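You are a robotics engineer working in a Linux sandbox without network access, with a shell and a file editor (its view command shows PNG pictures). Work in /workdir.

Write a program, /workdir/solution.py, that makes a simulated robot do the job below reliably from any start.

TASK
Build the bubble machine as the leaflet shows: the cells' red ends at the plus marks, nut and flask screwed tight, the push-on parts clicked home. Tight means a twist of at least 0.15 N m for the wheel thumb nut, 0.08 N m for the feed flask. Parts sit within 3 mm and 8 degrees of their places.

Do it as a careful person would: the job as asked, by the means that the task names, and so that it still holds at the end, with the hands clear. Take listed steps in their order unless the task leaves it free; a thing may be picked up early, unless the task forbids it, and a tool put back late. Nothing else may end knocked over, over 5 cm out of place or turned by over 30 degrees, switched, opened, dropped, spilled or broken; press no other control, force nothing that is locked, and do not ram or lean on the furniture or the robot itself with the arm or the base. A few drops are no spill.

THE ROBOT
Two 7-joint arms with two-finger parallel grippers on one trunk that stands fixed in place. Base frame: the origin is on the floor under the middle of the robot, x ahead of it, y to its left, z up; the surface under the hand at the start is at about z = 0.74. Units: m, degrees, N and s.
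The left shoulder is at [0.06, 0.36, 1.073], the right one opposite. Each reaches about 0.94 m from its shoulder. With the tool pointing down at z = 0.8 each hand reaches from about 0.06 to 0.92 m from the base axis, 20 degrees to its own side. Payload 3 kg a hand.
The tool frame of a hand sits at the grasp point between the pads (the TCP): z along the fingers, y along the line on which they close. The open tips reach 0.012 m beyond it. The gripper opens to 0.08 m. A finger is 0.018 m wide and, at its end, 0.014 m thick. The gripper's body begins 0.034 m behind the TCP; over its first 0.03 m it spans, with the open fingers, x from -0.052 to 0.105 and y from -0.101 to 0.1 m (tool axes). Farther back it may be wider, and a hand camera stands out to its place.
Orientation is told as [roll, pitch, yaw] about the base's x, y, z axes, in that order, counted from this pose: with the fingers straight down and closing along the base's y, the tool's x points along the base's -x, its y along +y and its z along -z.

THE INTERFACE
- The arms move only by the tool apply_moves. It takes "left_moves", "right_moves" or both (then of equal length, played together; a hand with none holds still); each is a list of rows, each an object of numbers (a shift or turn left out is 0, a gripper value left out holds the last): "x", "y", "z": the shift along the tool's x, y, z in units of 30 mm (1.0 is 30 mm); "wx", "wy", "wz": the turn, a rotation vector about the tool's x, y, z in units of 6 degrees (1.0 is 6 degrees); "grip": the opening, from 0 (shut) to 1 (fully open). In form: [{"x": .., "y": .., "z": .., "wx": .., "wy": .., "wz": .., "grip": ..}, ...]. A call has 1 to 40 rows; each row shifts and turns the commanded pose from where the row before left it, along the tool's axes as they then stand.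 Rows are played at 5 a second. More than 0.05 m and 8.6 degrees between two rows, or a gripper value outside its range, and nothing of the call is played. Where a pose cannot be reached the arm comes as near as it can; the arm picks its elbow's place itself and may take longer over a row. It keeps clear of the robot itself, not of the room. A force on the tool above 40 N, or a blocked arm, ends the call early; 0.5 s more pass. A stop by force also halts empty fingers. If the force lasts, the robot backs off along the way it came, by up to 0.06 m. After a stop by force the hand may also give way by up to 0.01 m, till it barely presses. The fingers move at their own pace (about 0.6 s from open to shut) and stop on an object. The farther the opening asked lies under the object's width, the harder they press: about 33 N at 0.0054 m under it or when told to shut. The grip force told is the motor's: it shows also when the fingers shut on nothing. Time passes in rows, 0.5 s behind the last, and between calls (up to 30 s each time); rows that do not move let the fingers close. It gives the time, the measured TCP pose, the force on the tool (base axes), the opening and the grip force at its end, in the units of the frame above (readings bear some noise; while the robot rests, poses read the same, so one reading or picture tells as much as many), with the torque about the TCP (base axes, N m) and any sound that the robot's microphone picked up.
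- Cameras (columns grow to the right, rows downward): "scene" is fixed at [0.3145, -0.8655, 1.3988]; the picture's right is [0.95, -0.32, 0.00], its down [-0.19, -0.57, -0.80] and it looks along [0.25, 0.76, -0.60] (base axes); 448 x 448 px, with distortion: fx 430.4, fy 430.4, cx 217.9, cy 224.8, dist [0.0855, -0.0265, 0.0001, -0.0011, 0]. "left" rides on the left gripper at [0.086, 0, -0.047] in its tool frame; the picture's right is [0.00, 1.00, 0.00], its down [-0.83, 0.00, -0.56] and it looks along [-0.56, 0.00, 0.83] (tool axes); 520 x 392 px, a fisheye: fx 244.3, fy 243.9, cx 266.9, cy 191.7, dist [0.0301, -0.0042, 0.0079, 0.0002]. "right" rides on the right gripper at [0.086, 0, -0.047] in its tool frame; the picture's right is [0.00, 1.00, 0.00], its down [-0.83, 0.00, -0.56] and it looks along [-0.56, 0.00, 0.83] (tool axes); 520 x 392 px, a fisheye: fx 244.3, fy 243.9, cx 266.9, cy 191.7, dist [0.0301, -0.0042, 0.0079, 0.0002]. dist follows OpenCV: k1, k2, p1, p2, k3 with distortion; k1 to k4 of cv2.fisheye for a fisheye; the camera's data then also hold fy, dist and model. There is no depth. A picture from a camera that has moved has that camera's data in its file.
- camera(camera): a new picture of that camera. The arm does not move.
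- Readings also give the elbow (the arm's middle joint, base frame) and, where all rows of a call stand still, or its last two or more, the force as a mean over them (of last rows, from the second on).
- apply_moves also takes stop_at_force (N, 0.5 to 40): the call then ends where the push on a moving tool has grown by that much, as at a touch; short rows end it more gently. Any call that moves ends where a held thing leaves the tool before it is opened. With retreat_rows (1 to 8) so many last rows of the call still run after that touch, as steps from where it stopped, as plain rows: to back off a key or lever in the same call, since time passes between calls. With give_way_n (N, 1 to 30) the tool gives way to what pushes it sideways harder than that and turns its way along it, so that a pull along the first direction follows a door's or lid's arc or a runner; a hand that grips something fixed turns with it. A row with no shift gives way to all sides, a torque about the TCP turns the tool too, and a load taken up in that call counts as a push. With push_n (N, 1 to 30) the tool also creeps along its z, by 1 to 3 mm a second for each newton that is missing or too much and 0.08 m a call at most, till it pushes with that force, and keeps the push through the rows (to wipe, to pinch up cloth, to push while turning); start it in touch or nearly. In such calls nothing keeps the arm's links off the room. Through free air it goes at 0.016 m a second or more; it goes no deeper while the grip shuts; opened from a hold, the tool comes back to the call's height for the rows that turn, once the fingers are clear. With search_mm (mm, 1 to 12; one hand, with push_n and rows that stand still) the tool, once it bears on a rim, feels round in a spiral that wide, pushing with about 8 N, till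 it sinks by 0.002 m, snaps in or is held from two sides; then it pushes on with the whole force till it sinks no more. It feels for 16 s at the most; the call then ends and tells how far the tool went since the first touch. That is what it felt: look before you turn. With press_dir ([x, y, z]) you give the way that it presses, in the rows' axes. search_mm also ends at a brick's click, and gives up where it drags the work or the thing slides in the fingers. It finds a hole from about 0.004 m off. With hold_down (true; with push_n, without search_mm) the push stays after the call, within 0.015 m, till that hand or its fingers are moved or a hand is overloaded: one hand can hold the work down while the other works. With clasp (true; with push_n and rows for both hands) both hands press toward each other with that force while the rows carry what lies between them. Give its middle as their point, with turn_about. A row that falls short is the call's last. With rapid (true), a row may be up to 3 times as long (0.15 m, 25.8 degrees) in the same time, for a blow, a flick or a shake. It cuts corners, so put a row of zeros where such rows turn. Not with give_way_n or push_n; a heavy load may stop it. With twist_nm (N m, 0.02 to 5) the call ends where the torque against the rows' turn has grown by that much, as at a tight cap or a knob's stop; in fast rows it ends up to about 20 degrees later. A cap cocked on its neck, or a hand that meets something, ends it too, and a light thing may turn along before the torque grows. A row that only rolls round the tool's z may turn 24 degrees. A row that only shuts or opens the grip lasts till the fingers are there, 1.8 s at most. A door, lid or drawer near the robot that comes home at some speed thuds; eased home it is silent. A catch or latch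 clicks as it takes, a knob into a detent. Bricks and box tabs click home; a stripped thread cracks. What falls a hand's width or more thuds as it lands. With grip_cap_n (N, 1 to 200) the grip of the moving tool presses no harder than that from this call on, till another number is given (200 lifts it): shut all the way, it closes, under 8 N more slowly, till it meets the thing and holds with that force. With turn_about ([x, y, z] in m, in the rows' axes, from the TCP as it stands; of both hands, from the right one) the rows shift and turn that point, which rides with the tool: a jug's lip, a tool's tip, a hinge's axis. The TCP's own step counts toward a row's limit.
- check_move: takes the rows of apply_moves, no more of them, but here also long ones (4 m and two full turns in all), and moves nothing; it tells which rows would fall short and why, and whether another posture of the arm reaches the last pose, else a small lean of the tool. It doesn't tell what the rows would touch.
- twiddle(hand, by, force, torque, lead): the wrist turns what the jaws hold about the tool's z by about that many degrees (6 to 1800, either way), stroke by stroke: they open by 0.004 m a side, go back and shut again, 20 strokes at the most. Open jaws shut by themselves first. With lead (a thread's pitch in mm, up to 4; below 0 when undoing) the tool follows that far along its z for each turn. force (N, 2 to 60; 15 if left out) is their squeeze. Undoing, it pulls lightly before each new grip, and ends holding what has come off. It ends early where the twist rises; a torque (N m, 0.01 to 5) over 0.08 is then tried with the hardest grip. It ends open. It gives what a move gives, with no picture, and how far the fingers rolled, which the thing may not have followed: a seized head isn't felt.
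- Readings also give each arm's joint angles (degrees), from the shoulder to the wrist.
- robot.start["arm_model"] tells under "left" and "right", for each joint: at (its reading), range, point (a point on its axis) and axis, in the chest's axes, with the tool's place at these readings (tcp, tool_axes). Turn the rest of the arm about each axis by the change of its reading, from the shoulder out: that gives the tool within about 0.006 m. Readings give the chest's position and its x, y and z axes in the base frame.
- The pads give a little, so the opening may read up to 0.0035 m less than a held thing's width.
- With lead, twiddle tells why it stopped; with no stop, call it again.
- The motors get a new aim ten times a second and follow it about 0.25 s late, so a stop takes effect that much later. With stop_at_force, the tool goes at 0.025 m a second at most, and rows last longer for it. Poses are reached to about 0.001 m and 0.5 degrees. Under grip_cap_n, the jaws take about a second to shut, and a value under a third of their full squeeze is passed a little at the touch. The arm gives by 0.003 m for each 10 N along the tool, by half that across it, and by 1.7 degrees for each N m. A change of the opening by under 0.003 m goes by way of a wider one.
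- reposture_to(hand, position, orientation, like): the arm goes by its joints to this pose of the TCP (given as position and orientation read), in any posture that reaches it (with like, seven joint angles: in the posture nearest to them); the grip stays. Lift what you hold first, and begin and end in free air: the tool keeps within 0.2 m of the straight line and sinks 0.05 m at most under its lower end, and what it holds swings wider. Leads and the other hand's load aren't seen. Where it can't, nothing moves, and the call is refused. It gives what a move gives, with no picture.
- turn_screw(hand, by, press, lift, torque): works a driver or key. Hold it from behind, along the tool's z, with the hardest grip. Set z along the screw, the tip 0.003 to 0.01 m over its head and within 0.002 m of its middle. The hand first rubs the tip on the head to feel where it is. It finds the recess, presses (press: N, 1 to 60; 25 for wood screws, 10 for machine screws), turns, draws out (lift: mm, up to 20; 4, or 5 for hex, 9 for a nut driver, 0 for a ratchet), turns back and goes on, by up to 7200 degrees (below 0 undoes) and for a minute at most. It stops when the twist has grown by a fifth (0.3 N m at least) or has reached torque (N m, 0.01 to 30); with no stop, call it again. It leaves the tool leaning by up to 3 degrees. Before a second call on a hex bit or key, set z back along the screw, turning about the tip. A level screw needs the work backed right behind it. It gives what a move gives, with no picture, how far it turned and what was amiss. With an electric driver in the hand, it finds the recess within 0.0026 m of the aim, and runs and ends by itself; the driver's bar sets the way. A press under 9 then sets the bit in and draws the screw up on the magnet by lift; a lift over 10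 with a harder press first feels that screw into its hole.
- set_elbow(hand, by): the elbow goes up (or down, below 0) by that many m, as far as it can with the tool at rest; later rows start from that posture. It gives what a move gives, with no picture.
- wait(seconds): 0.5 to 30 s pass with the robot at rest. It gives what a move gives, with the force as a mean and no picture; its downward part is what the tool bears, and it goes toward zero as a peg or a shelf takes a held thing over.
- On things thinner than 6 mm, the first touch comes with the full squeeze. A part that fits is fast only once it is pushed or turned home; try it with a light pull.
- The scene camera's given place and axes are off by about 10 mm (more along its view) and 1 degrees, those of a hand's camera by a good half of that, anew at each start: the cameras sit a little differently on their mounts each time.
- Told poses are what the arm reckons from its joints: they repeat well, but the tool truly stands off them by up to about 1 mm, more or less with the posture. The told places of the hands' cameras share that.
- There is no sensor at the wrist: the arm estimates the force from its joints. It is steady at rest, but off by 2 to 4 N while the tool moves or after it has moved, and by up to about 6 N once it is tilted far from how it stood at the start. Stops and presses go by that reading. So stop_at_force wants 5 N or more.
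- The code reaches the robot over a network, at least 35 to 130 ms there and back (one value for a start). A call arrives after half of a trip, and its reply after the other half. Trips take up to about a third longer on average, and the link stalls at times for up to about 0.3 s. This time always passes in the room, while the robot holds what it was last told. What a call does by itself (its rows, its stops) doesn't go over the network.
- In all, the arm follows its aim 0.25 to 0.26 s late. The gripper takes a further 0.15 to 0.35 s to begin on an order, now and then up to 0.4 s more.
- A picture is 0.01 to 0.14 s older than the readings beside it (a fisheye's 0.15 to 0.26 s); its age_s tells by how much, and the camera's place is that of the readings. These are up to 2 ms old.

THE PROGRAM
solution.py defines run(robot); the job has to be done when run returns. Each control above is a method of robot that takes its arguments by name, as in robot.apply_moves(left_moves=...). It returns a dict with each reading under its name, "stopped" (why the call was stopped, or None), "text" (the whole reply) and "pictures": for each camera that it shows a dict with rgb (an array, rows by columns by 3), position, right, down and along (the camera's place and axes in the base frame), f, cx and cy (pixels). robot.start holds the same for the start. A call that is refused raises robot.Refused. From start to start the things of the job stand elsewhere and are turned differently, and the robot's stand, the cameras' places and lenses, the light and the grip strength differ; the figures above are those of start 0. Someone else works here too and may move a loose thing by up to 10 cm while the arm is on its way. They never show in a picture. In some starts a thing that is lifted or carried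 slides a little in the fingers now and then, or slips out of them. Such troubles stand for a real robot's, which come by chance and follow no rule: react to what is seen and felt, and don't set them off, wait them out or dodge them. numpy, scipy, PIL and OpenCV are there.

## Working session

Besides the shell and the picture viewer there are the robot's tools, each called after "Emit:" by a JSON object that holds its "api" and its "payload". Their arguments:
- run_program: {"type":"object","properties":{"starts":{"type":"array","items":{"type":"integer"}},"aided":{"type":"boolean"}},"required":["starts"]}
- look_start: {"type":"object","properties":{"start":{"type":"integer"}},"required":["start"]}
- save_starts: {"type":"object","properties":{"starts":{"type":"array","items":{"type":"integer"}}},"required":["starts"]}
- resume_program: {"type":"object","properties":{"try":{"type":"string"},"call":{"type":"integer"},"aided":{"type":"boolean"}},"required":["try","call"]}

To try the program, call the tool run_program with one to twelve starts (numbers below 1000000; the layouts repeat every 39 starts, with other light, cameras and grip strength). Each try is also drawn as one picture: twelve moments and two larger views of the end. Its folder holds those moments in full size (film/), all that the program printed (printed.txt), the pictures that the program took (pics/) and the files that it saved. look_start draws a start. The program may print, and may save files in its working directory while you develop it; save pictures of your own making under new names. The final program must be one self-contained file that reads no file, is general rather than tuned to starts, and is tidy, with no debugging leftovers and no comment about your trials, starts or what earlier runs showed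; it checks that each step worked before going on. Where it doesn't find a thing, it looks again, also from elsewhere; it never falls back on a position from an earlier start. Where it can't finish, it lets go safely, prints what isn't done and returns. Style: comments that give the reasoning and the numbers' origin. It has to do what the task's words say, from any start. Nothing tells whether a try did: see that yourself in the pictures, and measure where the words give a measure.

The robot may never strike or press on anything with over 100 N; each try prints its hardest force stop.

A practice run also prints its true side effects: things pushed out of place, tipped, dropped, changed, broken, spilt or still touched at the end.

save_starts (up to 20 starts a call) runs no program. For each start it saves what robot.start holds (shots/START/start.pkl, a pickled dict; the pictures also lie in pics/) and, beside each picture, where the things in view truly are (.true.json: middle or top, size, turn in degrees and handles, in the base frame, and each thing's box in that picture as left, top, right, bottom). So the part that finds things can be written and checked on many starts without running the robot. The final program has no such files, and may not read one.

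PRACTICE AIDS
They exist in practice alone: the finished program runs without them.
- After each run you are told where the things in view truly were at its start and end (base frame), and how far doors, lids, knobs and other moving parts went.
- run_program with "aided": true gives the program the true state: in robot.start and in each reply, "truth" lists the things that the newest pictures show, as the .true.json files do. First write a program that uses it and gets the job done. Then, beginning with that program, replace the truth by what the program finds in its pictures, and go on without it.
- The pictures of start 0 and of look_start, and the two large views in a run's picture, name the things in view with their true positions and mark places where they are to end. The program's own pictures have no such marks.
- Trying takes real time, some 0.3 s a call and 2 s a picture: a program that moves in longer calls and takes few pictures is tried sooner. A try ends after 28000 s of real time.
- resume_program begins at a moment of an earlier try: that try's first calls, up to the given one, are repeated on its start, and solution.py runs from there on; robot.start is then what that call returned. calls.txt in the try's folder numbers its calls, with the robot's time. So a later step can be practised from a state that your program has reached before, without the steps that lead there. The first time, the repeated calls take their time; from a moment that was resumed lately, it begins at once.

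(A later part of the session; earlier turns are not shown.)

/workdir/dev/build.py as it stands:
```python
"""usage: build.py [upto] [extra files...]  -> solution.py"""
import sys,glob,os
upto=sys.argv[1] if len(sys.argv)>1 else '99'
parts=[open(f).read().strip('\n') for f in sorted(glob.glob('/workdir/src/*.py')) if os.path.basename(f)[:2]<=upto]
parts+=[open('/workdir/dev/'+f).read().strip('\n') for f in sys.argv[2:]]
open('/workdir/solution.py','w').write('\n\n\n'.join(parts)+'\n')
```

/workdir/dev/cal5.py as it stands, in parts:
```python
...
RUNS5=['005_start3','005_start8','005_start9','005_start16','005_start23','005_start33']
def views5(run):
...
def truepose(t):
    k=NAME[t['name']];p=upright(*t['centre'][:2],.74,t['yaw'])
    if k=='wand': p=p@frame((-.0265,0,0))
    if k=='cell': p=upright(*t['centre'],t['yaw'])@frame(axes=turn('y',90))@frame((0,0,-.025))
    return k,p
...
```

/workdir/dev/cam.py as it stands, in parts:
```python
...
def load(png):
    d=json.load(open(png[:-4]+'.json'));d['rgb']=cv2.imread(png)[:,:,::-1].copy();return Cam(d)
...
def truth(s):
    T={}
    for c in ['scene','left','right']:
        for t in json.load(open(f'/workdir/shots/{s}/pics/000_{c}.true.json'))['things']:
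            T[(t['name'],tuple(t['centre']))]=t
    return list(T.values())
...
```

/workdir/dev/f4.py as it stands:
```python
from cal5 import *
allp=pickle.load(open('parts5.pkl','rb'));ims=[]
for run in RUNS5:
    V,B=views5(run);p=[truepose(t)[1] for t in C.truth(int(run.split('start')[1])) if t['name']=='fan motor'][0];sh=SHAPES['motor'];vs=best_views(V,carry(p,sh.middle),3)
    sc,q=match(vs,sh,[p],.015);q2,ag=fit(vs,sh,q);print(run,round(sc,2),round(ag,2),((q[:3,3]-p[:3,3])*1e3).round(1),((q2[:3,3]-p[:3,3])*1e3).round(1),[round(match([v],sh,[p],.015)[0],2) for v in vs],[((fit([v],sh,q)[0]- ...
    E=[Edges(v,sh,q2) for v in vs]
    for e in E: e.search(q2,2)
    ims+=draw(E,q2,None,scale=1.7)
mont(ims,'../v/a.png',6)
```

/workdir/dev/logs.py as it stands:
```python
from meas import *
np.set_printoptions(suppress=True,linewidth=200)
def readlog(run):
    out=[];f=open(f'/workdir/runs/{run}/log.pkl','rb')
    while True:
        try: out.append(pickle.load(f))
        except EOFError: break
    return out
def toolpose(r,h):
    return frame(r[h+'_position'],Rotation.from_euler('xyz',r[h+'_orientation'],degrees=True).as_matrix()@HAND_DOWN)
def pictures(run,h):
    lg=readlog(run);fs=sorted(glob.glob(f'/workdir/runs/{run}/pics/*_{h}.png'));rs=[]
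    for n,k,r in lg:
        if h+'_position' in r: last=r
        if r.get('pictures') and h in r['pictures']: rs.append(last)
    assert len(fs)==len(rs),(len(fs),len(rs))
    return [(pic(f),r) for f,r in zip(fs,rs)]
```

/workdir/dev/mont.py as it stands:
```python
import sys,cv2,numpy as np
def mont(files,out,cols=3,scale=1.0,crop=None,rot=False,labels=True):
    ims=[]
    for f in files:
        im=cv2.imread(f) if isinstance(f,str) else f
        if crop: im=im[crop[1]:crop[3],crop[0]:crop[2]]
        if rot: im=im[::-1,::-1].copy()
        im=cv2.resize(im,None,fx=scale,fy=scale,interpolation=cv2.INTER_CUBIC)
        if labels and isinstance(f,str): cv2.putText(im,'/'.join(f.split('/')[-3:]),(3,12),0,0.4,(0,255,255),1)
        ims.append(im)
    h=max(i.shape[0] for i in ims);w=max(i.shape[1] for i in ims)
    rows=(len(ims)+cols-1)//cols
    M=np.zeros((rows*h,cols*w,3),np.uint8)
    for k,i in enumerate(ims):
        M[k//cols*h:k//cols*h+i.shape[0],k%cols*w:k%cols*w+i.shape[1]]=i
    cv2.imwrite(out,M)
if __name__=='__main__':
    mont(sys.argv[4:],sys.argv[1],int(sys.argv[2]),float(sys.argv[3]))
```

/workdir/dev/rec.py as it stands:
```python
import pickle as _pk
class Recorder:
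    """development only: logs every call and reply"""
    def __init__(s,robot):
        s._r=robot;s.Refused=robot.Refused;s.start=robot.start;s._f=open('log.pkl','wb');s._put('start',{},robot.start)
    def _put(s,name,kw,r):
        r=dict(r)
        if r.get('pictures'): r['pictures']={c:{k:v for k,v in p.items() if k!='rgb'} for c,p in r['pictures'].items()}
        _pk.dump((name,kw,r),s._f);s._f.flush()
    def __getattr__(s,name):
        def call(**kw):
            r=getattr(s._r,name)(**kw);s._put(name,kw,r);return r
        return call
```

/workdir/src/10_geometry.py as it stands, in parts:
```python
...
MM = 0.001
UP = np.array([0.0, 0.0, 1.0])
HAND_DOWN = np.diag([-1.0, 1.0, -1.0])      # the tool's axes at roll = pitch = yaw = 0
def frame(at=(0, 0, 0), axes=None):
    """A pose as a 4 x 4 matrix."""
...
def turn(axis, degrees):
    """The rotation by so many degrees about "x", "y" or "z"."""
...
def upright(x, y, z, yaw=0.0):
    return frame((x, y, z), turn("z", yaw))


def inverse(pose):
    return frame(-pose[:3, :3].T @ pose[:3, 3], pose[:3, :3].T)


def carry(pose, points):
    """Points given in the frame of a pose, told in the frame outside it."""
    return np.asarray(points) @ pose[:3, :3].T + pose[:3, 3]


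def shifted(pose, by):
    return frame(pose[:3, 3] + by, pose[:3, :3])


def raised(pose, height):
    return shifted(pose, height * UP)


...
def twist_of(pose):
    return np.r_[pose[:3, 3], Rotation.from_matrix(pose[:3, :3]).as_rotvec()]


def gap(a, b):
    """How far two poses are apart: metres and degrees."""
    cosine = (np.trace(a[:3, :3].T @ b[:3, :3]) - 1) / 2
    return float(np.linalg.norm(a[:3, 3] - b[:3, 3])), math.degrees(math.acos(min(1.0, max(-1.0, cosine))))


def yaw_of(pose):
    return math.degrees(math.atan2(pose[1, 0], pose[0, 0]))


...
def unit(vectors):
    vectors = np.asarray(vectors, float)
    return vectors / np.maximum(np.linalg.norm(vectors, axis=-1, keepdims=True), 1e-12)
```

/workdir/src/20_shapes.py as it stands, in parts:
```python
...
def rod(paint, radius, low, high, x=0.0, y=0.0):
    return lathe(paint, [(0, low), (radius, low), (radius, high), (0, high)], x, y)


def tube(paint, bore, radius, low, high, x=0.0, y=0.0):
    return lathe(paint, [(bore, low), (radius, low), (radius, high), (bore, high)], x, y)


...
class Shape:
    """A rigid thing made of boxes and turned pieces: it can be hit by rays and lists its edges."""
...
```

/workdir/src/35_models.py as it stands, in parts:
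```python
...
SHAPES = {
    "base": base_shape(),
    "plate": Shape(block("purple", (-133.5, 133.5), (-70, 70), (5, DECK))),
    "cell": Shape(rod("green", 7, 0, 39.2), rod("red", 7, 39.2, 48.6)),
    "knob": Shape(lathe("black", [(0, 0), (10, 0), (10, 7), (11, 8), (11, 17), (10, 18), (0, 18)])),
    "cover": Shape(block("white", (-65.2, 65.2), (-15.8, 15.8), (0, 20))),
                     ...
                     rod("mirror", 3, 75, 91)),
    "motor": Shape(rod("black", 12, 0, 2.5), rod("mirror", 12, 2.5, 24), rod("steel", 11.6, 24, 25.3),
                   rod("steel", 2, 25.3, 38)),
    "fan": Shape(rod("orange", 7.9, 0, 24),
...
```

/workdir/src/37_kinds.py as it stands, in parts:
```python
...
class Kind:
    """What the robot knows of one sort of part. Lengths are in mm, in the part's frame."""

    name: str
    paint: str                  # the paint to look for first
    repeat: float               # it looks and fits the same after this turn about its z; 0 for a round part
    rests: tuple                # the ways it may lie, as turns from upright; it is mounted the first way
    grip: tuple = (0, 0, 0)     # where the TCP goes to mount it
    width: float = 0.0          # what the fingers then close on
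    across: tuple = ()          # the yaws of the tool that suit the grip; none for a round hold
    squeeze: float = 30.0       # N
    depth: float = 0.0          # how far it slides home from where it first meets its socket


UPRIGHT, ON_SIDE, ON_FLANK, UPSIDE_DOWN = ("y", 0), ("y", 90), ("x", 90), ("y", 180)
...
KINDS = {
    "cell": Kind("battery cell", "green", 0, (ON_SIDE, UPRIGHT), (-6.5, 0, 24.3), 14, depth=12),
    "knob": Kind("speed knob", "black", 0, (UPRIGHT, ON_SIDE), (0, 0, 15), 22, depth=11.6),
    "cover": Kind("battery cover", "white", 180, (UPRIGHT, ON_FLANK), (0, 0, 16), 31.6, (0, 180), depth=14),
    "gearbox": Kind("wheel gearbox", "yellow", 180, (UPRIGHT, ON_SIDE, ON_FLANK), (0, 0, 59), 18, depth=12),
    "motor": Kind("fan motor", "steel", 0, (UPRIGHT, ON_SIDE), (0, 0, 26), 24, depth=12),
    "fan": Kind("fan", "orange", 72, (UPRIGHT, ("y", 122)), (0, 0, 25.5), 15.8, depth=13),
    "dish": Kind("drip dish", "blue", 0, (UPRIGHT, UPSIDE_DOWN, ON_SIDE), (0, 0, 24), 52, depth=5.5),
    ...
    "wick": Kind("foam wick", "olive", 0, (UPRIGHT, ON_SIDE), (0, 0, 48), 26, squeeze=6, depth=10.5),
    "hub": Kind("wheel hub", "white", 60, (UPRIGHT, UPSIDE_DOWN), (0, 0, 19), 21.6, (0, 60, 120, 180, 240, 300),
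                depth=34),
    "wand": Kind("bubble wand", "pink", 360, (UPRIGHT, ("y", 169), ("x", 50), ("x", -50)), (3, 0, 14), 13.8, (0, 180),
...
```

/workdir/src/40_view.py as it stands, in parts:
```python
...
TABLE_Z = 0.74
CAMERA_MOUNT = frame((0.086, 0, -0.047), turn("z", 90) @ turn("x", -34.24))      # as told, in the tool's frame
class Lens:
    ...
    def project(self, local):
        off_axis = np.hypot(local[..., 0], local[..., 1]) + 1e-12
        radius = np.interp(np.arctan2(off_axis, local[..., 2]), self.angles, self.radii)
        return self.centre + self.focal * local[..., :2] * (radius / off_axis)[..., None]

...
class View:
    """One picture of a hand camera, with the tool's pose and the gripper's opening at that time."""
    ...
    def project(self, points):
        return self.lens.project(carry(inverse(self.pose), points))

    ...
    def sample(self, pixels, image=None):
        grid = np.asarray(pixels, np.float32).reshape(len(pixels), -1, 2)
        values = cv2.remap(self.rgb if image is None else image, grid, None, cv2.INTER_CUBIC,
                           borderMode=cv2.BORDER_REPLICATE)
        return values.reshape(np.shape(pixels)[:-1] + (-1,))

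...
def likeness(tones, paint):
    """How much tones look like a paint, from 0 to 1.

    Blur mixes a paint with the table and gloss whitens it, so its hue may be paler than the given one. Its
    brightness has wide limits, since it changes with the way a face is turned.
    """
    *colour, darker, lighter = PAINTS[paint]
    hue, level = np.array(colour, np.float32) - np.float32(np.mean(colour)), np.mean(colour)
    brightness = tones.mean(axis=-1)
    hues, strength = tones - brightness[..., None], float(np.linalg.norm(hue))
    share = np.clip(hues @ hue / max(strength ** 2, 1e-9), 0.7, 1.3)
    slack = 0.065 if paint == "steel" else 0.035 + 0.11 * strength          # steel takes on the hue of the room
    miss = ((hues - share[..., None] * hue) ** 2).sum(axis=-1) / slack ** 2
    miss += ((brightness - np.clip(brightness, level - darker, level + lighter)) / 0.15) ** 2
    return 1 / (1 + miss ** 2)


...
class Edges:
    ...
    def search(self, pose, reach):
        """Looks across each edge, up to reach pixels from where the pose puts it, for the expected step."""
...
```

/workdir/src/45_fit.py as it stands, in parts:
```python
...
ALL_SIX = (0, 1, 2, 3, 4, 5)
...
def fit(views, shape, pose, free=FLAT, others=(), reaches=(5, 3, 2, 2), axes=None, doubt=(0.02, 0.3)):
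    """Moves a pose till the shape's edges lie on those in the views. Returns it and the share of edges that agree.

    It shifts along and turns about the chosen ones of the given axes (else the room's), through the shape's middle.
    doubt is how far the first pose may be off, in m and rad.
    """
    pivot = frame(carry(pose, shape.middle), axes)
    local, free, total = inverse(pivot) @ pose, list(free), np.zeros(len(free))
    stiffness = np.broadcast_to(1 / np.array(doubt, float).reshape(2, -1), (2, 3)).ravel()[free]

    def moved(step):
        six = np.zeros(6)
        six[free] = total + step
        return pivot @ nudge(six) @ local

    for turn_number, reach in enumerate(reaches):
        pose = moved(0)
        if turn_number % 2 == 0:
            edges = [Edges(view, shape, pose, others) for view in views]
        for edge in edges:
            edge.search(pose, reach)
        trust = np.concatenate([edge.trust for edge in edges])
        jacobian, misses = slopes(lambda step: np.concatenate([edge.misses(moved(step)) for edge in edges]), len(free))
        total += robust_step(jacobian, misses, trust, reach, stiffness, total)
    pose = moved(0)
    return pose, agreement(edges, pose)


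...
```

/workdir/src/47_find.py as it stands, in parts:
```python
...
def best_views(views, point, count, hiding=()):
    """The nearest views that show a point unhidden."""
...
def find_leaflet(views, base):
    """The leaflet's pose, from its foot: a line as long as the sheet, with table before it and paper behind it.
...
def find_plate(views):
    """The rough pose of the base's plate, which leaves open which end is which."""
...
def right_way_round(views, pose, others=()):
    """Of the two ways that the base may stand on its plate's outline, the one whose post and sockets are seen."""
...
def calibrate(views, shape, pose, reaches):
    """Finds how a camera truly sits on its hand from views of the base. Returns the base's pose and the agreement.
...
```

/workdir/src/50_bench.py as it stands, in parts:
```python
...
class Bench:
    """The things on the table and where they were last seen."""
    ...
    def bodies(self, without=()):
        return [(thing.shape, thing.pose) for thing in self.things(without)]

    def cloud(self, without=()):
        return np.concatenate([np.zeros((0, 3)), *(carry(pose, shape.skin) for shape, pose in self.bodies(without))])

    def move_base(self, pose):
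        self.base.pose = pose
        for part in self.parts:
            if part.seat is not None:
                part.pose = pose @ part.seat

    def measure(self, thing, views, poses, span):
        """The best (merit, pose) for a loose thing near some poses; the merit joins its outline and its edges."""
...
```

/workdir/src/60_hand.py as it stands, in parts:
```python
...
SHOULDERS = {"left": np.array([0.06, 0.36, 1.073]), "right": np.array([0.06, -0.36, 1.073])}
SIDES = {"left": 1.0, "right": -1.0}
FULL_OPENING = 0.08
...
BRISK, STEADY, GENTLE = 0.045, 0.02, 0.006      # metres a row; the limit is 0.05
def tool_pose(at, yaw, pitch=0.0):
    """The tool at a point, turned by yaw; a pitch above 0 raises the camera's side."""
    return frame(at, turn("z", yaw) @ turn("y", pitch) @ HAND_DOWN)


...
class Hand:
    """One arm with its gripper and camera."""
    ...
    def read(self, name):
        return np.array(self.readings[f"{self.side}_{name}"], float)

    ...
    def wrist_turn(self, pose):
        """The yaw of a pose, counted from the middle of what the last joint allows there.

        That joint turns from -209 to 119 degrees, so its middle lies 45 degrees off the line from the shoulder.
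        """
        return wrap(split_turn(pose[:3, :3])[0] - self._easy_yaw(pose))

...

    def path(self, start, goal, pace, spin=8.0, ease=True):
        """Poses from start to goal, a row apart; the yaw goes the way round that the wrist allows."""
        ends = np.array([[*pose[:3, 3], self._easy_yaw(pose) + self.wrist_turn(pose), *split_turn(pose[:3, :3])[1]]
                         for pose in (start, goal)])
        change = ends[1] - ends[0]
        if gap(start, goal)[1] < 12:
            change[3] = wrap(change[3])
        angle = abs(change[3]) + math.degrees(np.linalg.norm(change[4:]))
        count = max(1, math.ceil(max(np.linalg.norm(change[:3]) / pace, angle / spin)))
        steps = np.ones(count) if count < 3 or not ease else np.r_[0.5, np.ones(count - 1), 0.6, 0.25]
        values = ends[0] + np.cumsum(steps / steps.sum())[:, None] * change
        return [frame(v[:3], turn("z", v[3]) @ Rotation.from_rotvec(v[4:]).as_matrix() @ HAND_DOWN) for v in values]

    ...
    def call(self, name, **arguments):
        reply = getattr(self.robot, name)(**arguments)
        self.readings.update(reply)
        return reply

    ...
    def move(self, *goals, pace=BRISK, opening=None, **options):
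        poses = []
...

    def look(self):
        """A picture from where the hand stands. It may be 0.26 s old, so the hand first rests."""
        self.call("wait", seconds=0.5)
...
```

View /workdir/v/a.png

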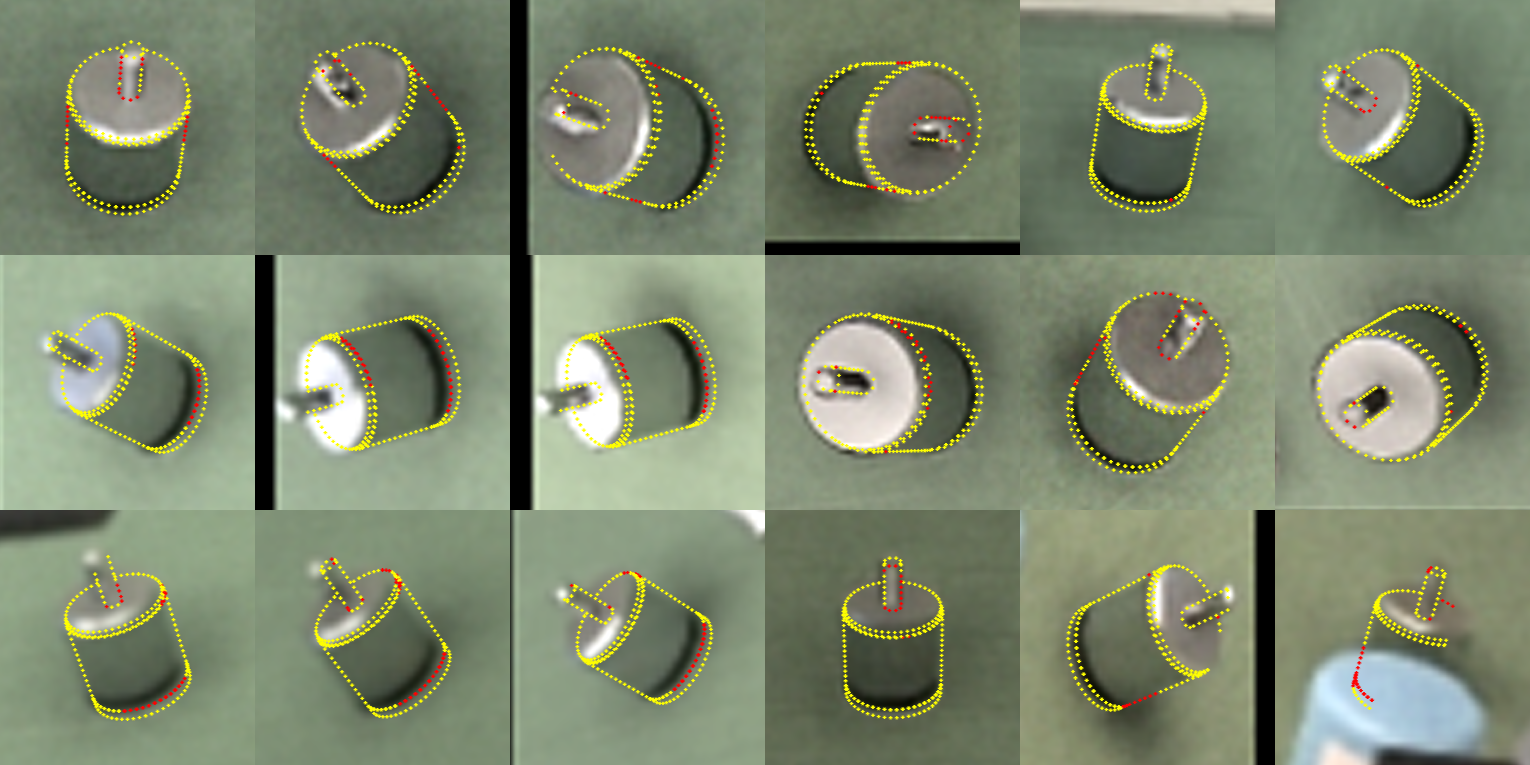

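```bash
cd /workdir/dev && python - <<'EOF'
p='/workdir/src/35_models.py';s=open(p).read()
s=s.replace('''Shape(rod("black", 12, 0, 2.5), rod("mirror", 12, 2.5, 24), rod("steel", 11.6, 24, 25.3),
                   rod("steel", 2, 25.3, 38)),''','''Shape(rod("mirror", 11.9, 0, 25.4), tube("black", 11.9, 12, 1.8, 5.5), rod("steel", 11.8, 25.4, 26),
                   rod("steel", 2, 26, 38)),''')
open(p,'w').write(s)
EOF
python f4.py; cat > f6.py <<'EOF'
from cal5 import *
allp=pickle.load(open('parts5.pkl','rb'))
for run in RUNS5:
    V,B=views5(run);p=[truepose(t)[1] for t in C.truth(int(run.split('start')[1])) if t['name']=='fan motor'][0];sh=SHAPES['motor'];vs=best_views(V,carry(p,sh.middle),3)
    for v in vs:
        q=fit([v],sh,p)[0];a=np.linspace(0,6.28,16);t=v.sample(v.project(carry(q,np.c_[.0075*np.cos(a),.0075*np.sin(a),a*0+.026])),v.tones)[:,0] if 0 else v.sample(v.project(carry(q,np.c_[.0075*np.cos(a),.0075*np.sin(a),a*0+.026])),v.tones)
        m=np.median(t,0);print(run,m.round(2),(m-m.mean()).round(3),likeness(t,'steel').mean().round(2),likeness(t,'table').mean().round(2),likeness(np.zeros((1,3),np.float32),'steel').round(2))
EOF
python f6.py
```

```text
005_start3 0.39 0.67 [-1.2  1.2  0. ] [-1.1  0.3  0. ] [0.39, 0.37, 0.45] [array([ 0.2, -0.4]), array([0.3, 0.3]), array([0.7, 1.4])]
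005_start8 0.37 0.71 [1.2 0.  0. ] [0.3 0.4 0. ] [0.55, 0.3, 0.37] [array([ 0.1, -2.2]), array([-0.3, -0.3]), array([0.2, 0.4])]
005_start9 0.3 0.95 [-1.2  2.4  0. ] [-0.8  2.2  0. ] [0.14, 0.38, 0.42] [array([-0.1, -0.1]), array([-0.2,  0. ]), array([0.3, 0.1])]
005_start16 0.51 0.62 [-1.2  0.   0. ] [-0.9  0.3  0. ] [0.57, 0.44, 0.52] [array([-0.7,  0.5]), array([ 0.2, -0.3]), array([ 0.2, -0.7])]
005_start23 0.2 0.88 [-2.4  2.4  0. ] [0.4 2.7 0. ] [0.26, 0.21, 0.17] [array([ 0.2, -0.8]), array([-0.6,  0.4]), array([0.5, 0.6])]
005_start33 0.41 0.81 [0. 0. 0.] [0.5 0.3 0. ] [0.29, 0.48, 0.5] [array([0.4, 0.4]), array([-0.6, -0.8]), array([0.6, 0.8])]
005_start3 [0.28 0.15 0.26] [ 0.054 -0.082  0.029] 0.72 0.01 [0.3]
005_start3 [0.19 0.06 0.15] [ 0.054 -0.069  0.015] 0.72 0.02 [0.3]
005_start3 [0.18 0.05 0.15] [ 0.053 -0.074  0.021] 0.71 0.02 [0.3]
005_start8 [ 0.03 -0.1   0.02] [ 0.045 -0.082  0.037] 0.91 0.01 [0.3]
005_start8 [0.23 0.1  0.22] [ 0.048 -0.081  0.033] 0.7 0.01 [0.3]
005_start8 [0.24 0.1  0.22] [ 0.049 -0.085  0.036] 0.77 0.01 [0.3]
005_start9 [0.12 0.06 0.3 ] [-0.042 -0.098  0.14 ] 0.63 0.0 [0.3]
005_start9 [0.6  0.49 0.68] [ 0.006 -0.095  0.089] 0.99 0.01 [0.3]
005_start9 [0.49 0.4  0.59] [-0.    -0.095  0.095] 0.99 0.01 [0.3]
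005_start16 [0.58 0.46 0.6 ] [ 0.035 -0.087  0.051] 0.96 0.01 [0.3]
005_start16 [-0.08 -0.2  -0.1 ] [ 0.049 -0.074  0.025] 0.8 0.02 [0.3]
005_start16 [0.43 0.32 0.44] [ 0.034 -0.078  0.044] 0.95 0.02 [0.3]
005_start23 [ 0.08 -0.02  0.07] [ 0.039 -0.069  0.03 ] 0.9 0.03 [0.3]
005_start23 [ 0.06 -0.05  0.05] [ 0.041 -0.069  0.028] 0.89 0.03 [0.3]
005_start23 [ 0.04 -0.07  0.01] [ 0.046 -0.064  0.019] 0.86 0.03 [0.3]
005_start33 [ 0.09 -0.01  0.1 ] [ 0.032 -0.07   0.037] 0.96 0.02 [0.3]
005_start33 [-0.03 -0.12  0.04] [ 0.006 -0.08   0.075] 0.97 0.02 [0.3]
005_start33 [-0.07 -0.17 -0.09] [ 0.037 -0.058  0.021] 0.89 0.05 [0.3]
```

```bash
cd /workdir/dev && python - <<'EOF'
p='/workdir/src/40_view.py';s=open(p).read()
s=s.replace('''    slack = 0.065 if paint == "steel" else 0.035 + 0.11 * strength          # steel takes on the hue of the room
''','''    slack = 0.07 if paint == "steel" else 0.035 + 0.11 * strength           # steel takes on the hue of the room
''').replace('''    return 1 / (1 + miss ** 2)
''','''    return (1 - likeness(tones, "table") if paint == "steel" else 1) / (1 + miss ** 2)
''')
open(p,'w').write(s)
EOF
python f4.py;python a8.py s | sed 's/hub.*arm/arm/'
```

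```text
005_start3 0.59 0.67 [-1.2  1.2  0. ] [-1.1  0.3  0. ] [0.61, 0.59, 0.61] [array([ 0.2, -0.4]), array([0.3, 0.3]), array([0.7, 1.4])]
005_start8 0.58 0.71 [1.2 0.  0. ] [0.3 0.4 0. ] [0.72, 0.57, 0.6] [array([ 0.1, -2.2]), array([-0.3, -0.3]), array([0.2, 0.4])]
005_start9 0.55 0.95 [-1.2  2.4  0. ] [-0.8  2.2  0. ] [0.43, 0.61, 0.64] [array([-0.1, -0.1]), array([-0.2,  0. ]), array([0.3, 0.1])]
005_start16 0.7 0.62 [-1.2  0.   0. ] [-0.9  0.3  0. ] [0.78, 0.63, 0.71] [array([-0.7,  0.5]), array([ 0.2, -0.3]), array([ 0.2, -0.7])]
005_start23 0.43 0.88 [-1.2  2.4  0. ] [0.4 2.7 0. ] [0.49, 0.45, 0.4] [array([ 0.2, -0.8]), array([-0.6,  0.4]), array([0.4, 0.6])]
005_start33 0.59 0.81 [0. 0. 0.] [0.5 0.3 0. ] [0.54, 0.65, 0.61] [array([0.4, 0.4]), array([-0.6, -0.8]), array([0.6, 0.8])]
005_start3 18s arm 0.81, knob 0.81(0.4), motor 0.70(1.1)
005_start8 17s arm 0.73, knob 0.73(0.4), motor 0.64(0.5)
005_start9 21s arm 0.76, knob 0.80(0.4), motor 0.55(NONE)
005_start16 27s arm 0.80, knob 0.83(0.6), motor 0.65(1.0)
005_start23 25s arm 0.79, knob 0.82(0.9), motor 0.60(2.8)
005_start33 22s arm 0.79, knob 0.72(0.1), motor 0.61(1.2)
```

```bash
cd /workdir && python - <<'EOF'
p='/workdir/src/45_fit.py';s=open(p).read()
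s=s.replace('''        trust = np.concatenate([edge.trust for edge in edges])
        jacobian''','''        # The errors of neighbouring edges go together: at best they count as ten readings of half a pixel.
        trust = np.concatenate([edge.trust for edge in edges])
        trust *= 40 / max(40, trust.sum())
        jacobian''')
open(p,'w').write(s)

p='/workdir/src/37_kinds.py';s=open(p).read()
s=s.replace('''    across: tuple = ()          # the yaws of the tool that suit the grip; none for a round hold
''','''    across: tuple = (0,)        # the yaws of the tool that suit the grip, apart from the part's own repeats
''')
s=s.replace('''(-6.5, 0, 24.3), 14, depth=12)''','''(-6.5, 0, 24.3), 14, (0, 180), depth=12)''')
s=s.replace('''(0, 0, 16), 31.6, (0, 180), depth=14)''','''(0, 0, 16), 31.6, depth=14)''')
s=s.replace('''(0, 0, 59), 18, depth=12),''','''(0, 0, 59), 18,
                    tuple(range(0, 180, 15)), depth=12),''')
s=s.replace('''(0, 0, 25.5), 15.8, depth=13),''','''(0, 0, 25.5), 15.8, (0, 18, 36, 54), depth=12),''')
s=s.replace('''21.6, (0, 60, 120, 180, 240, 300),
                depth=34),''','''21.6, depth=34),''')
s+='''


def mounting_plan():
    """The leaflet's steps in their order: the sort of part, and the seats on the base that take one each."""
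    def seat(x, y, z, yaw=0.0):
        return upright(x * MM, y * MM, z * MM, yaw)

    wheel = DECK + 57           # the hub rests on the gearbox's collar
    # A cell's z points to its red end, and the plus marks are at the post's side.
    cells = [seat(x - 24.3, CELL_ROW, DECK + 7) @ frame(axes=turn(*ON_SIDE)) for x in CELLS_AT]
    wands = [seat(GEARBOX_AT, WHEEL_ROW, wheel + 4.5, 60 * k) @ seat(PIN_CIRCLE, 0, 0) for k in range(6)]
    return [("cell", cells),
            ("knob", [seat(KNOB_AT, CELL_ROW, DECK)]),
            ("cover", [seat(np.mean(CELLS_AT), CELL_ROW, DECK)]),
            ("gearbox", [seat(GEARBOX_AT, WHEEL_ROW, DECK)]),
            ("motor", [seat(MOTOR_AT, WHEEL_ROW, DECK)]),
            ("fan", [seat(MOTOR_AT, WHEEL_ROW, DECK + 27)]),
            ("dish", [seat(DISH_AT, WHEEL_ROW, DECK)]),
            ("duct", [seat(MOTOR_AT, WHEEL_ROW, DECK)]),
            ("wick", [seat(DISH_AT, WHEEL_ROW, DECK + 3)]),
            ("hub", [seat(GEARBOX_AT, WHEEL_ROW, wheel)]),
            ("wand", wands),
            ("nut", [seat(GEARBOX_AT, WHEEL_ROW, wheel + 18.5)]),
            ("arm", [seat(POST_AT, WHEEL_ROW, 91.5, 180)]),
            ("flask", [seat(DISH_AT, WHEEL_ROW, 95.5)])]
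'''
open(p,'w').write(s)

p='/workdir/src/60_hand.py';s=open(p).read()
s=s.replace('''    def path(self, start''','''    def stretch(self, pose):
        """How far the arm is from its full length at a pose, in m.

        By the arm's model the last joint lies 0.21 m behind the TCP and 0.088 m beside the wrist, which is at most
        0.719 m from the shoulder.
        """
        out = carry(pose, [0, 0, -0.21]) - SHOULDERS[self.side]
        along = out @ pose[:3, 2]
        return 0.719 - math.hypot(along, np.linalg.norm(out - along * pose[:3, 2]) - 0.088)

    def within_reach(self, pose, spare=0.03):
        """The pose, drawn level toward the shoulder as far as need be."""
        inward = unit((SHOULDERS[self.side] - pose[:3, 3]) * (1, 1, 0))
        for _ in range(60):
            if self.stretch(pose) < spare:
                pose = shifted(pose, 0.01 * inward)
        return pose

    def path(self, start''')
open(p,'w').write(s)
EOF
cat > src/65_plan.py <<'EOF'
# ---------------------------------------------------------------- planning

FINGERTIPS = 12.0           # mm beyond the TCP


def hand_boxes(width, opening):
    """The hand in mm as boxes that run back without end: x from and to, |y| from and to, and the foremost z.

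    The fingers' boxes cover their way from the opening to the width of what they close on.
    """
    return np.array([(-9, 9, width / 2, opening / 2 + 14.5, FINGERTIPS), (-10, 10, width / 2, opening / 2 + 19, -7),
                     (-11, 11, width / 2, opening / 2 + 27, -13), (-23, 23, 0, 104, -34), (-32, 32, 0, 104, -66),
                     (-53, -23, 0, 17, -44), (23, 70, 0, 8, -62), (68, 105, 0, 17, -47), (-90, 90, 0, 90, -105)], float)


def room(tool, points, width, opening):
    """How many mm the hand keeps from the points as it comes in along its own z; below 0 it would hit them."""
    local = carry(inverse(tool), points) / MM
    local = local[(local[:, 2] < FINGERTIPS + 0.5) & (abs(local[:, :2]) < 150).all(axis=1)]
    x, y, z = local[:, :1], abs(local[:, 1:2]), local[:, 2:]
    x0, x1, y0, y1, z1 = hand_boxes(width, opening).T
    out = np.stack([np.maximum(x0 - x, x - x1), np.maximum(np.where(y0 > 0, y0, -99) - y, y - y1), z - z1])
    return float((np.linalg.norm(np.maximum(out, 0), axis=0) + np.minimum(out.max(axis=0), 0)).min(initial=45))


def over_table(tool, opening):
    """How many mm the hand's lowest corner is over the table."""
    corners = [(x, s * y, z) for x0, x1, _, y, z in hand_boxes(0, opening) for x in (x0, x1) for s in (-1, 1)]
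    return (carry(tool, np.array(corners) * MM)[:, 2].min() - TABLE_Z) / MM


def repeats(kind):
    """The turns about its own z that leave a part as it was. A cell's would roll the hand over, so it has none."""
    step = 360 if kind == "cell" else int(KINDS[kind].repeat or 15)
    return [upright(0, 0, 0, yaw) for yaw in range(0, 360, step)]


def mounting_holds(kind):
    """The ways to hold a part for mounting, each as the part's pose in the tool's frame."""
    lying = turn(*KINDS[kind].rests[0])
    return [inverse(frame(np.array(KINDS[kind].grip) * MM, lying.T @ turn("z", yaw) @ HAND_DOWN))
            for yaw in KINDS[kind].across]


@dataclasses.dataclass
class Stop:
    """A pose of the tool where it takes or leaves a part, the opening in mm that there is room for, and its cost."""

    cost: float
    tool: np.ndarray
    opening: float


def rate(hand, tool, points, width, plays):
    """A pose as a Stop, with the best of several plays (mm) between fingers and part. Its cost is endless if it won't do.

    The cost grows as the room shrinks to the mm that things are known to, and toward the limits of arm and wrist.
    """
    stretch, wrist = hand.stretch(tool), abs(hand.wrist_turn(tool))
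    best = Stop(math.inf, tool, width + plays[0])
    if stretch < 8 * MM or wrist > 150:
        return best
    strain = (0.02 / stretch) ** 2 + (wrist / 110) ** 4 + 2 * max(0, -SIDES[hand.side] * tool[1, 3]) ** 2
    for rank, play in enumerate(plays):
        opening = min(width + play, FULL_OPENING / MM)
        free = room(tool, points, width, opening)
        if free > 0.8 and over_table(tool, opening) > 1:
            best = min(best, Stop(strain + rank + 12 / free, tool, opening), key=lambda stop: stop.cost)
    return best


def cheapest(stops):
    return min(stops, key=lambda stop: stop.cost)


TAKING, LEAVING = (22, 14, 8), (14, 9, 5)       # plays: to take a part its place is known to 1 mm, to leave it exactly


@dataclasses.dataclass
class Errand:
    """A way to carry a part: by which hand, how it is held, from where and to where."""

    hand: Hand
    part: Thing
    hold: np.ndarray
    take: Stop
    leave: Stop
    width: float

    @property
    def cost(self):
        return self.take.cost + self.leave.cost


def mounting_errands(hands, bench, part, seat):
    """The ways to take a part from where it lies straight to a seat."""
    kind, points = KINDS[part.kind], bench.cloud([part])
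    for hand, hold in itertools.product(hands, mounting_holds(part.kind)):
        take, leave = (cheapest(rate(hand, pose @ again @ inverse(hold), points, kind.width, plays)
                                for again in repeats(part.kind))
                       for pose, plays in ((part.pose, TAKING), (bench.base.pose @ seat, LEAVING)))
        if take.tool[2, 2] < -0.9:
            yield Errand(hand, part, hold, take, leave, kind.width)
EOF
cat > src/70_fitter.py <<'EOF'
# ---------------------------------------------------------------- the work

class Trouble(Exception):
    """A step that didn't work."""


class Fitter:
    """The robot at its bench: it looks about, travels, takes parts and mounts them."""

    def __init__(self, robot):
        readings = dict(robot.start)
        self.robot, self.bench = robot, Bench()
        self.hands = [Hand(robot, side, readings) for side in ("right", "left")]
        self.views = []

    # ------------------------------------------------------------ getting about

    def route(self, hand, goal, load=None):
        """Poses that lead to a goal: straight up, across at the least height that clears all things, straight down."""
        start, points = hand.aim, self.bench.cloud()
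        tree = KDTree(np.vstack([points, [9, 9, 9]]))

        def least_room(poses):
            rooms = [room(pose, points, 0, FULL_OPENING / MM) for pose in poses]
            # room() looks no farther than the fingertips, so it is asked 25 mm lower as well.
            rooms += [room(raised(pose, -25 * MM), points, 0, FULL_OPENING / MM) + 15 for pose in poses]
            if load is not None:
                rooms += [tree.query(carry(pose, load[::5]))[0].min() / MM for pose in poses]
            return min(rooms)

        found = []
        for height in np.arange(max(start[2, 3], goal[2, 3]), max(start[2, 3], goal[2, 3], 1.1) + MM, 0.02):
            ends = [raised(pose, height - pose[2, 3]) for pose in (start, goal)]
            found.append((least_room(hand.path(*ends, 0.015, 6, ease=False)), ends))
            if found[-1][0] > 20:
                break
        return [*max(found, key=lambda entry: entry[0])[1], goal]

    def go(self, hand, goal, load=None, opening=None):
        """Travels to a pose, with the other hand out of the way."""
        for other in self.hands:
            rest = tool_pose((0.36, 0.56 * SIDES[other.side], 1.06), 0)
            if other is not hand and gap(other.aim, rest)[0] > 0.02:
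                other.move(*self.route(other, rest))
        reply = hand.move(*self.route(hand, goal, load), opening=opening)
        if gap(hand.pose, goal)[0] > 5 * MM:
            raise Trouble(f"the {hand.side} hand didn't get there: {reply['stopped']}")

    def look_at(self, hand, point, height, yaw, pitch=0.0):
        """A view of a point of the table from a camera about so high over it, or from as near as the hand may go."""
        axes = tool_pose((0, 0, 0), yaw, pitch)
        # The clear part of the picture has its middle 25 degrees from the tool's z.
        sight = axes[:3, :3] @ turn("y", -25) @ UP
        eye = np.array([*point[:2], TABLE_Z]) + sight * height / sight[2]
        pose = hand.within_reach(shifted(axes, eye - carry(axes, CAMERA_MOUNT[:3, 3])))
        points = self.bench.cloud()
        while room(raised(pose, -30 * MM), points, 0, FULL_OPENING / MM) < 30:
            pose = hand.within_reach(raised(pose, 0.02))
        self.go(hand, pose, opening=FULL_OPENING)
        self.views.append(hand.look())
        return self.views[-1]

    # ------------------------------------------------------------ the survey

    def survey(self):
        """Finds the base, calibrates both cameras on it, and finds the leaflet and the parts."""
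        bench, right = self.bench, self.hands[0]
        self.views = [View(self.robot.start["pictures"][hand.side], hand.lens, hand.pose, hand.opening)
                      for hand in self.hands]
        for point in ((0.62, -0.05), (0.5, -0.25), (0.5, 0.15), (0.8, -0.1)):
            self.look_at(right, point, 0.4, 0)
            plate = find_plate(self.views)
            if plate is not None:
                break
        else:
            raise Trouble("the base wasn't found")
        bench.base.pose = plate
        bench.leaflet.pose = find_leaflet(self.views, plate)
        for hand in self.hands:
            self.calibrate_camera(hand)
            side = SIDES[hand.side]
            for x, y in ((0.15, 0.2), (0.15, 0.42), (-0.1, 0.42), (-0.1, 0.2)):
                self.look_at(hand, plate[:2, 3] + (x, side * y), 0.27, 0)
        bench.leaflet.pose = find_leaflet(self.views, bench.base.pose)
        bench.search(bench.parts, self.views)
        bench.search([part for part in bench.parts if part.pose is None], self.views, any_way=True)
        note("survey", *[f"{p.kind} {p.merit:.2f}" + ("" if p.pose is not None else " NONE") for p in bench.parts])  # dev

    def calibrate_camera(self, hand):
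        base = self.bench.base
        out = base.pose[:2, 3] - SHOULDERS[hand.side][:2]
        bearing = math.degrees(math.atan2(out[1], out[0]))
        views = [self.look_at(hand, base.pose[:2, 3], height, bearing + SIDES[hand.side] * yaw, pitch)
                 for height, yaw, pitch in ((0.22, -110, 0), (0.2, -45, 15), (0.26, 0, -15), (0.22, 50, 0))]
        pose = find_plate(views[1:2])
        pose, _ = calibrate(views, SHAPES["plate"], base.pose if pose is None else pose, (16, 12, 8, 5, 3, 2))
        base.pose, agreed = calibrate(views, base.shape, right_way_round(views, pose), (4, 3, 2, 2, 2))
        note("calibrated", hand.side, agreed, base.pose[:3, 3] / MM, yaw_of(base.pose), twist_of(hand.lens.error) / MM)  # dev
        if agreed < 0.6:
            raise Trouble(f"the {hand.side} camera couldn't be calibrated")

    # ------------------------------------------------------------ taking and mounting

    def sense_hold(self, hand, part, hold, view):
        """How a part truly lies in the fingers, and the share of its edges that agree with that."""
        pose, agreed = fit([view], part.shape, view.tool @ hold, ALL_SIX, self.bench.bodies(), (4, 3, 2, 2),
                           view.tool[:3, :3], ((2 * MM, 0.3 * MM, 0.3 * MM), (0.005, 0.01, 0.05)))
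        return inverse(view.tool) @ pose, agreed

    def sense_base(self, view, load=()):
        base = self.bench.base
        pose, agreed = fit([view], base.shape, base.pose, ALL_SIX, [*self.bench.bodies([base]), *load], (6, 4, 2, 2),
                           doubt=((5 * MM, 5 * MM, MM), (0.002, 0.002, 0.05)))
        note("  base", agreed, twist_of(inverse(base.pose) @ pose) / MM)  # dev
        self.bench.move_base(pose)

    def take(self, errand):
        hand, part, hold, tool = errand.hand, errand.part, errand.hold, errand.take.tool
        kind = KINDS[part.kind]
        above = carry(hold, part.shape.crease_points)[:, 2].min()
        self.go(hand, tool @ frame((0, 0, min(-0.045, above - 0.03))), opening=errand.take.opening * MM)
        view = hand.look()
        merit, pose = self.bench.measure(part, [view], [tool @ hold], 0.012)
        note("  hover", merit, (pose - tool @ hold)[:3, 3] / MM, gap(pose, tool @ hold)[1])  # dev
        if merit < 0.4:
            raise Trouble("not there")
        tool = pose @ inverse(hold)
        reply = hand.move(tool @ frame((0, 0, -0.03)), tool, pace=STEADY)
        hand.play([hand.aim], 0.0, grip_cap_n=kind.squeeze)
        part.pose = None
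        note("  grip", hand.opening / MM, hand.read("grasp_force"), (hand.pose - tool)[:3, 3] / MM, hand.read("force"))  # dev
        hold, agreed = self.sense_hold(hand, part, inverse(hand.pose) @ pose, hand.look())
        note("  hold", agreed, twist_of(hold @ inverse(errand.hold)) / MM)  # dev
        hand.move(raised(hand.aim, 0.03), pace=STEADY)
        return hold

    def mount(self, errand, seat):
        hand, part, bench = errand.hand, errand.part, self.bench
        kind = KINDS[part.kind]
        seat = inverse(bench.base.pose) @ errand.leave.tool @ errand.hold
        hold = self.take(errand)
        depth = kind.depth * MM
        self.go(hand, raised(bench.base.pose @ seat @ inverse(hold), depth + 0.015), carry(hold, part.shape.skin))
        view = hand.look()
        hold, agreed = self.sense_hold(hand, part, hold, view)
        note("  hold", agreed, twist_of(hold @ inverse(errand.hold)) / MM)  # dev
        self.sense_base(view, [(part.shape, view.tool @ hold)])
        goal = bench.base.pose @ seat @ inverse(hold)
        lag = np.zeros(3)
        for height in (0.009, 0.005, 0.002):
            hand.move(shifted(raised(goal, depth + height), lag), pace=GENTLE)
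            lag += (goal - hand.pose)[:3, 3] * (1, 1, 0)
            note("  at", (hand.pose - goal)[:3, 3] / MM, gap(hand.pose, goal)[1])  # dev
        reply = hand.move(shifted(raised(goal, -0.003), lag), pace=0.003, stop_at_force=7)
        note("  down", (hand.pose - goal)[:3, 3] / MM, hand.read("force"), extra(reply))  # dev
        if part.kind in ("nut", "flask"):
            reply = hand.call("twiddle", hand=hand.side, by=1800, lead=2, torque=0.2 if part.kind == "nut" else 0.11)
            hand.aim = hand.pose
            note("  twiddle", (hand.pose - goal)[:3, 3] / MM, hand.read("force"), extra(reply))  # dev
        else:
            for push in (10, 20, 30):
                reply = hand.play([hand.aim] * 5, push_n=push)
                hand.aim = hand.pose
                note("  push", push, (hand.pose - goal)[:3, 3] / MM, hand.read("force"), extra(reply))  # dev
                if "click" in reply["text"]:
                    break
        hand.play([hand.aim], errand.leave.opening * MM)
        hand.move(raised(hand.aim, 0.045), pace=STEADY)
        part.seat = seat
        view = hand.look()
        bench.move_base(bench.base.pose)
        self.sense_base(view)
        pose, agreed = fit([view], part.shape, part.pose, (2,), bench.bodies([part]))
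        note("  seated", agreed, (pose - part.pose)[:3, 3] / MM)  # dev

    def build(self):
        for kind, seats in mounting_plan():
            for seat in seats:
                parts = [p for p in self.bench.parts if p.kind == kind and p.seat is None and p.pose is not None]
                errands = [e for part in parts for e in mounting_errands(self.hands, self.bench, part, seat)]
                errand = min(errands, key=lambda e: e.cost, default=None)
                if errand is None or errand.cost == math.inf:
                    note(kind, "no errand")  # dev
                    continue
                note(kind, errand.hand.side, errand.take.cost, errand.leave.cost, errand.take.opening, errand.leave.opening, errand.take.tool[:3, 3])  # dev
                self.mount(errand, seat)


def run(robot):
    robot = Recorder(robot)  # dev
    fitter = Fitter(robot)
    fitter.survey()
    fitter.build()
EOF
cat >> dev/rec.py <<'EOF'
def _fmt(x):
    if isinstance(x,(float,np.floating)): return '%.2f'%x
    if isinstance(x,np.ndarray): return '['+' '.join('%.1f'%v if abs(x).max()>1.2 or len(x)!=3 else '%.2f'%v for v in x.ravel())+']'
    return str(x)
_NOTES=[]
def note(*a):
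    if not _NOTES: _NOTES.append(open('notes.txt','w'))
    _NOTES[0].write('%3d '%getattr(Recorder,'n',0)+' '.join(map(_fmt,a))+'\n');_NOTES[0].flush()
def extra(r): return ' | '.join(l for l in r['text'].split('\n') if l and not l.startswith(('left_','right_','clock','chest')) and 'joints allow' not in l)
EOF
sed -i 's/r=getattr(s._r,name)(\*\*kw);s._put/r=getattr(s._r,name)(**kw);Recorder.n=getattr(Recorder,"n",0)+1;s._put/' dev/rec.py
python - <<'EOF'
import sys;sys.path.insert(0,'/workdir/dev')
from cam import *
for s in range(39):
    T=truth(s);b=[t for t in T if t['name']=='machine base'][0]
    print(s,b['centre'][:2],b['yaw'],end=' | ')
EOF
python dev/build.py 99 rec.py
```

```text
0 [0.575, -0.117] -85.0 | 1 [0.47, -0.002] -90.0 | 2 [0.574, -0.026] -95.0 | 3 [0.527, -0.204] -92.0 | 4 [0.513, 0.02] -87.0 | 5 [0.522, -0.07] -90.0 | 6 [0.643, -0.052] -89.0 | 7 [0.583, 0.018] -92.0 | 8 [0.503, 0.029] -85.0 | 9 [0.5, -0.091] -89.0 | 10 [0.579, -0.104] -90.0 | 11 [0.622, -0.03] 88.0 | 12 [0.567, -0.12] -93.0 | 13 [0.57, -0.102] -90.0 | 14 [0.614, -0.059] -89.0 | 15 [0.62, -0.002] -90.0 | 16 [0.62, 0.048] -90.0 | 17 [0.565, -0.003] -92.0 | 18 [0.631, -0.056] -87.0 | 19 [0.576, 0.009] -94.0 | 20 [0.42, -0.152] -90.0 | 21 [0.566, -0.154] 90.0 | 22 [0.613, -0.048] -92.0 | 23 [0.514, -0.044] -88.0 | 24 [0.513, 0.033] -96.0 | 25 [0.609, 0.068] -83.0 | 26 [0.735, -0.064] -89.0 | 27 [0.581, 0.044] -95.0 | 28 [0.58, -0.032] -85.0 | 29 [0.488, 0.025] -95.0 | 30 [0.62, -0.102] -90.0 | 31 [0.599, -0.043] -85.0 | 32 [0.574, -0.163] -91.0 | 33 [0.525, -0.083] -85.0 | 34 [0.57, -0.052] -90.0 | 35 [0.575, 0.062] -88.0 | 36 [0.534, -0.077] -87.0 | 37 [0.668, -0.066] -91.0 | 38 [0.607, -0.112] -90.0 | 
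```

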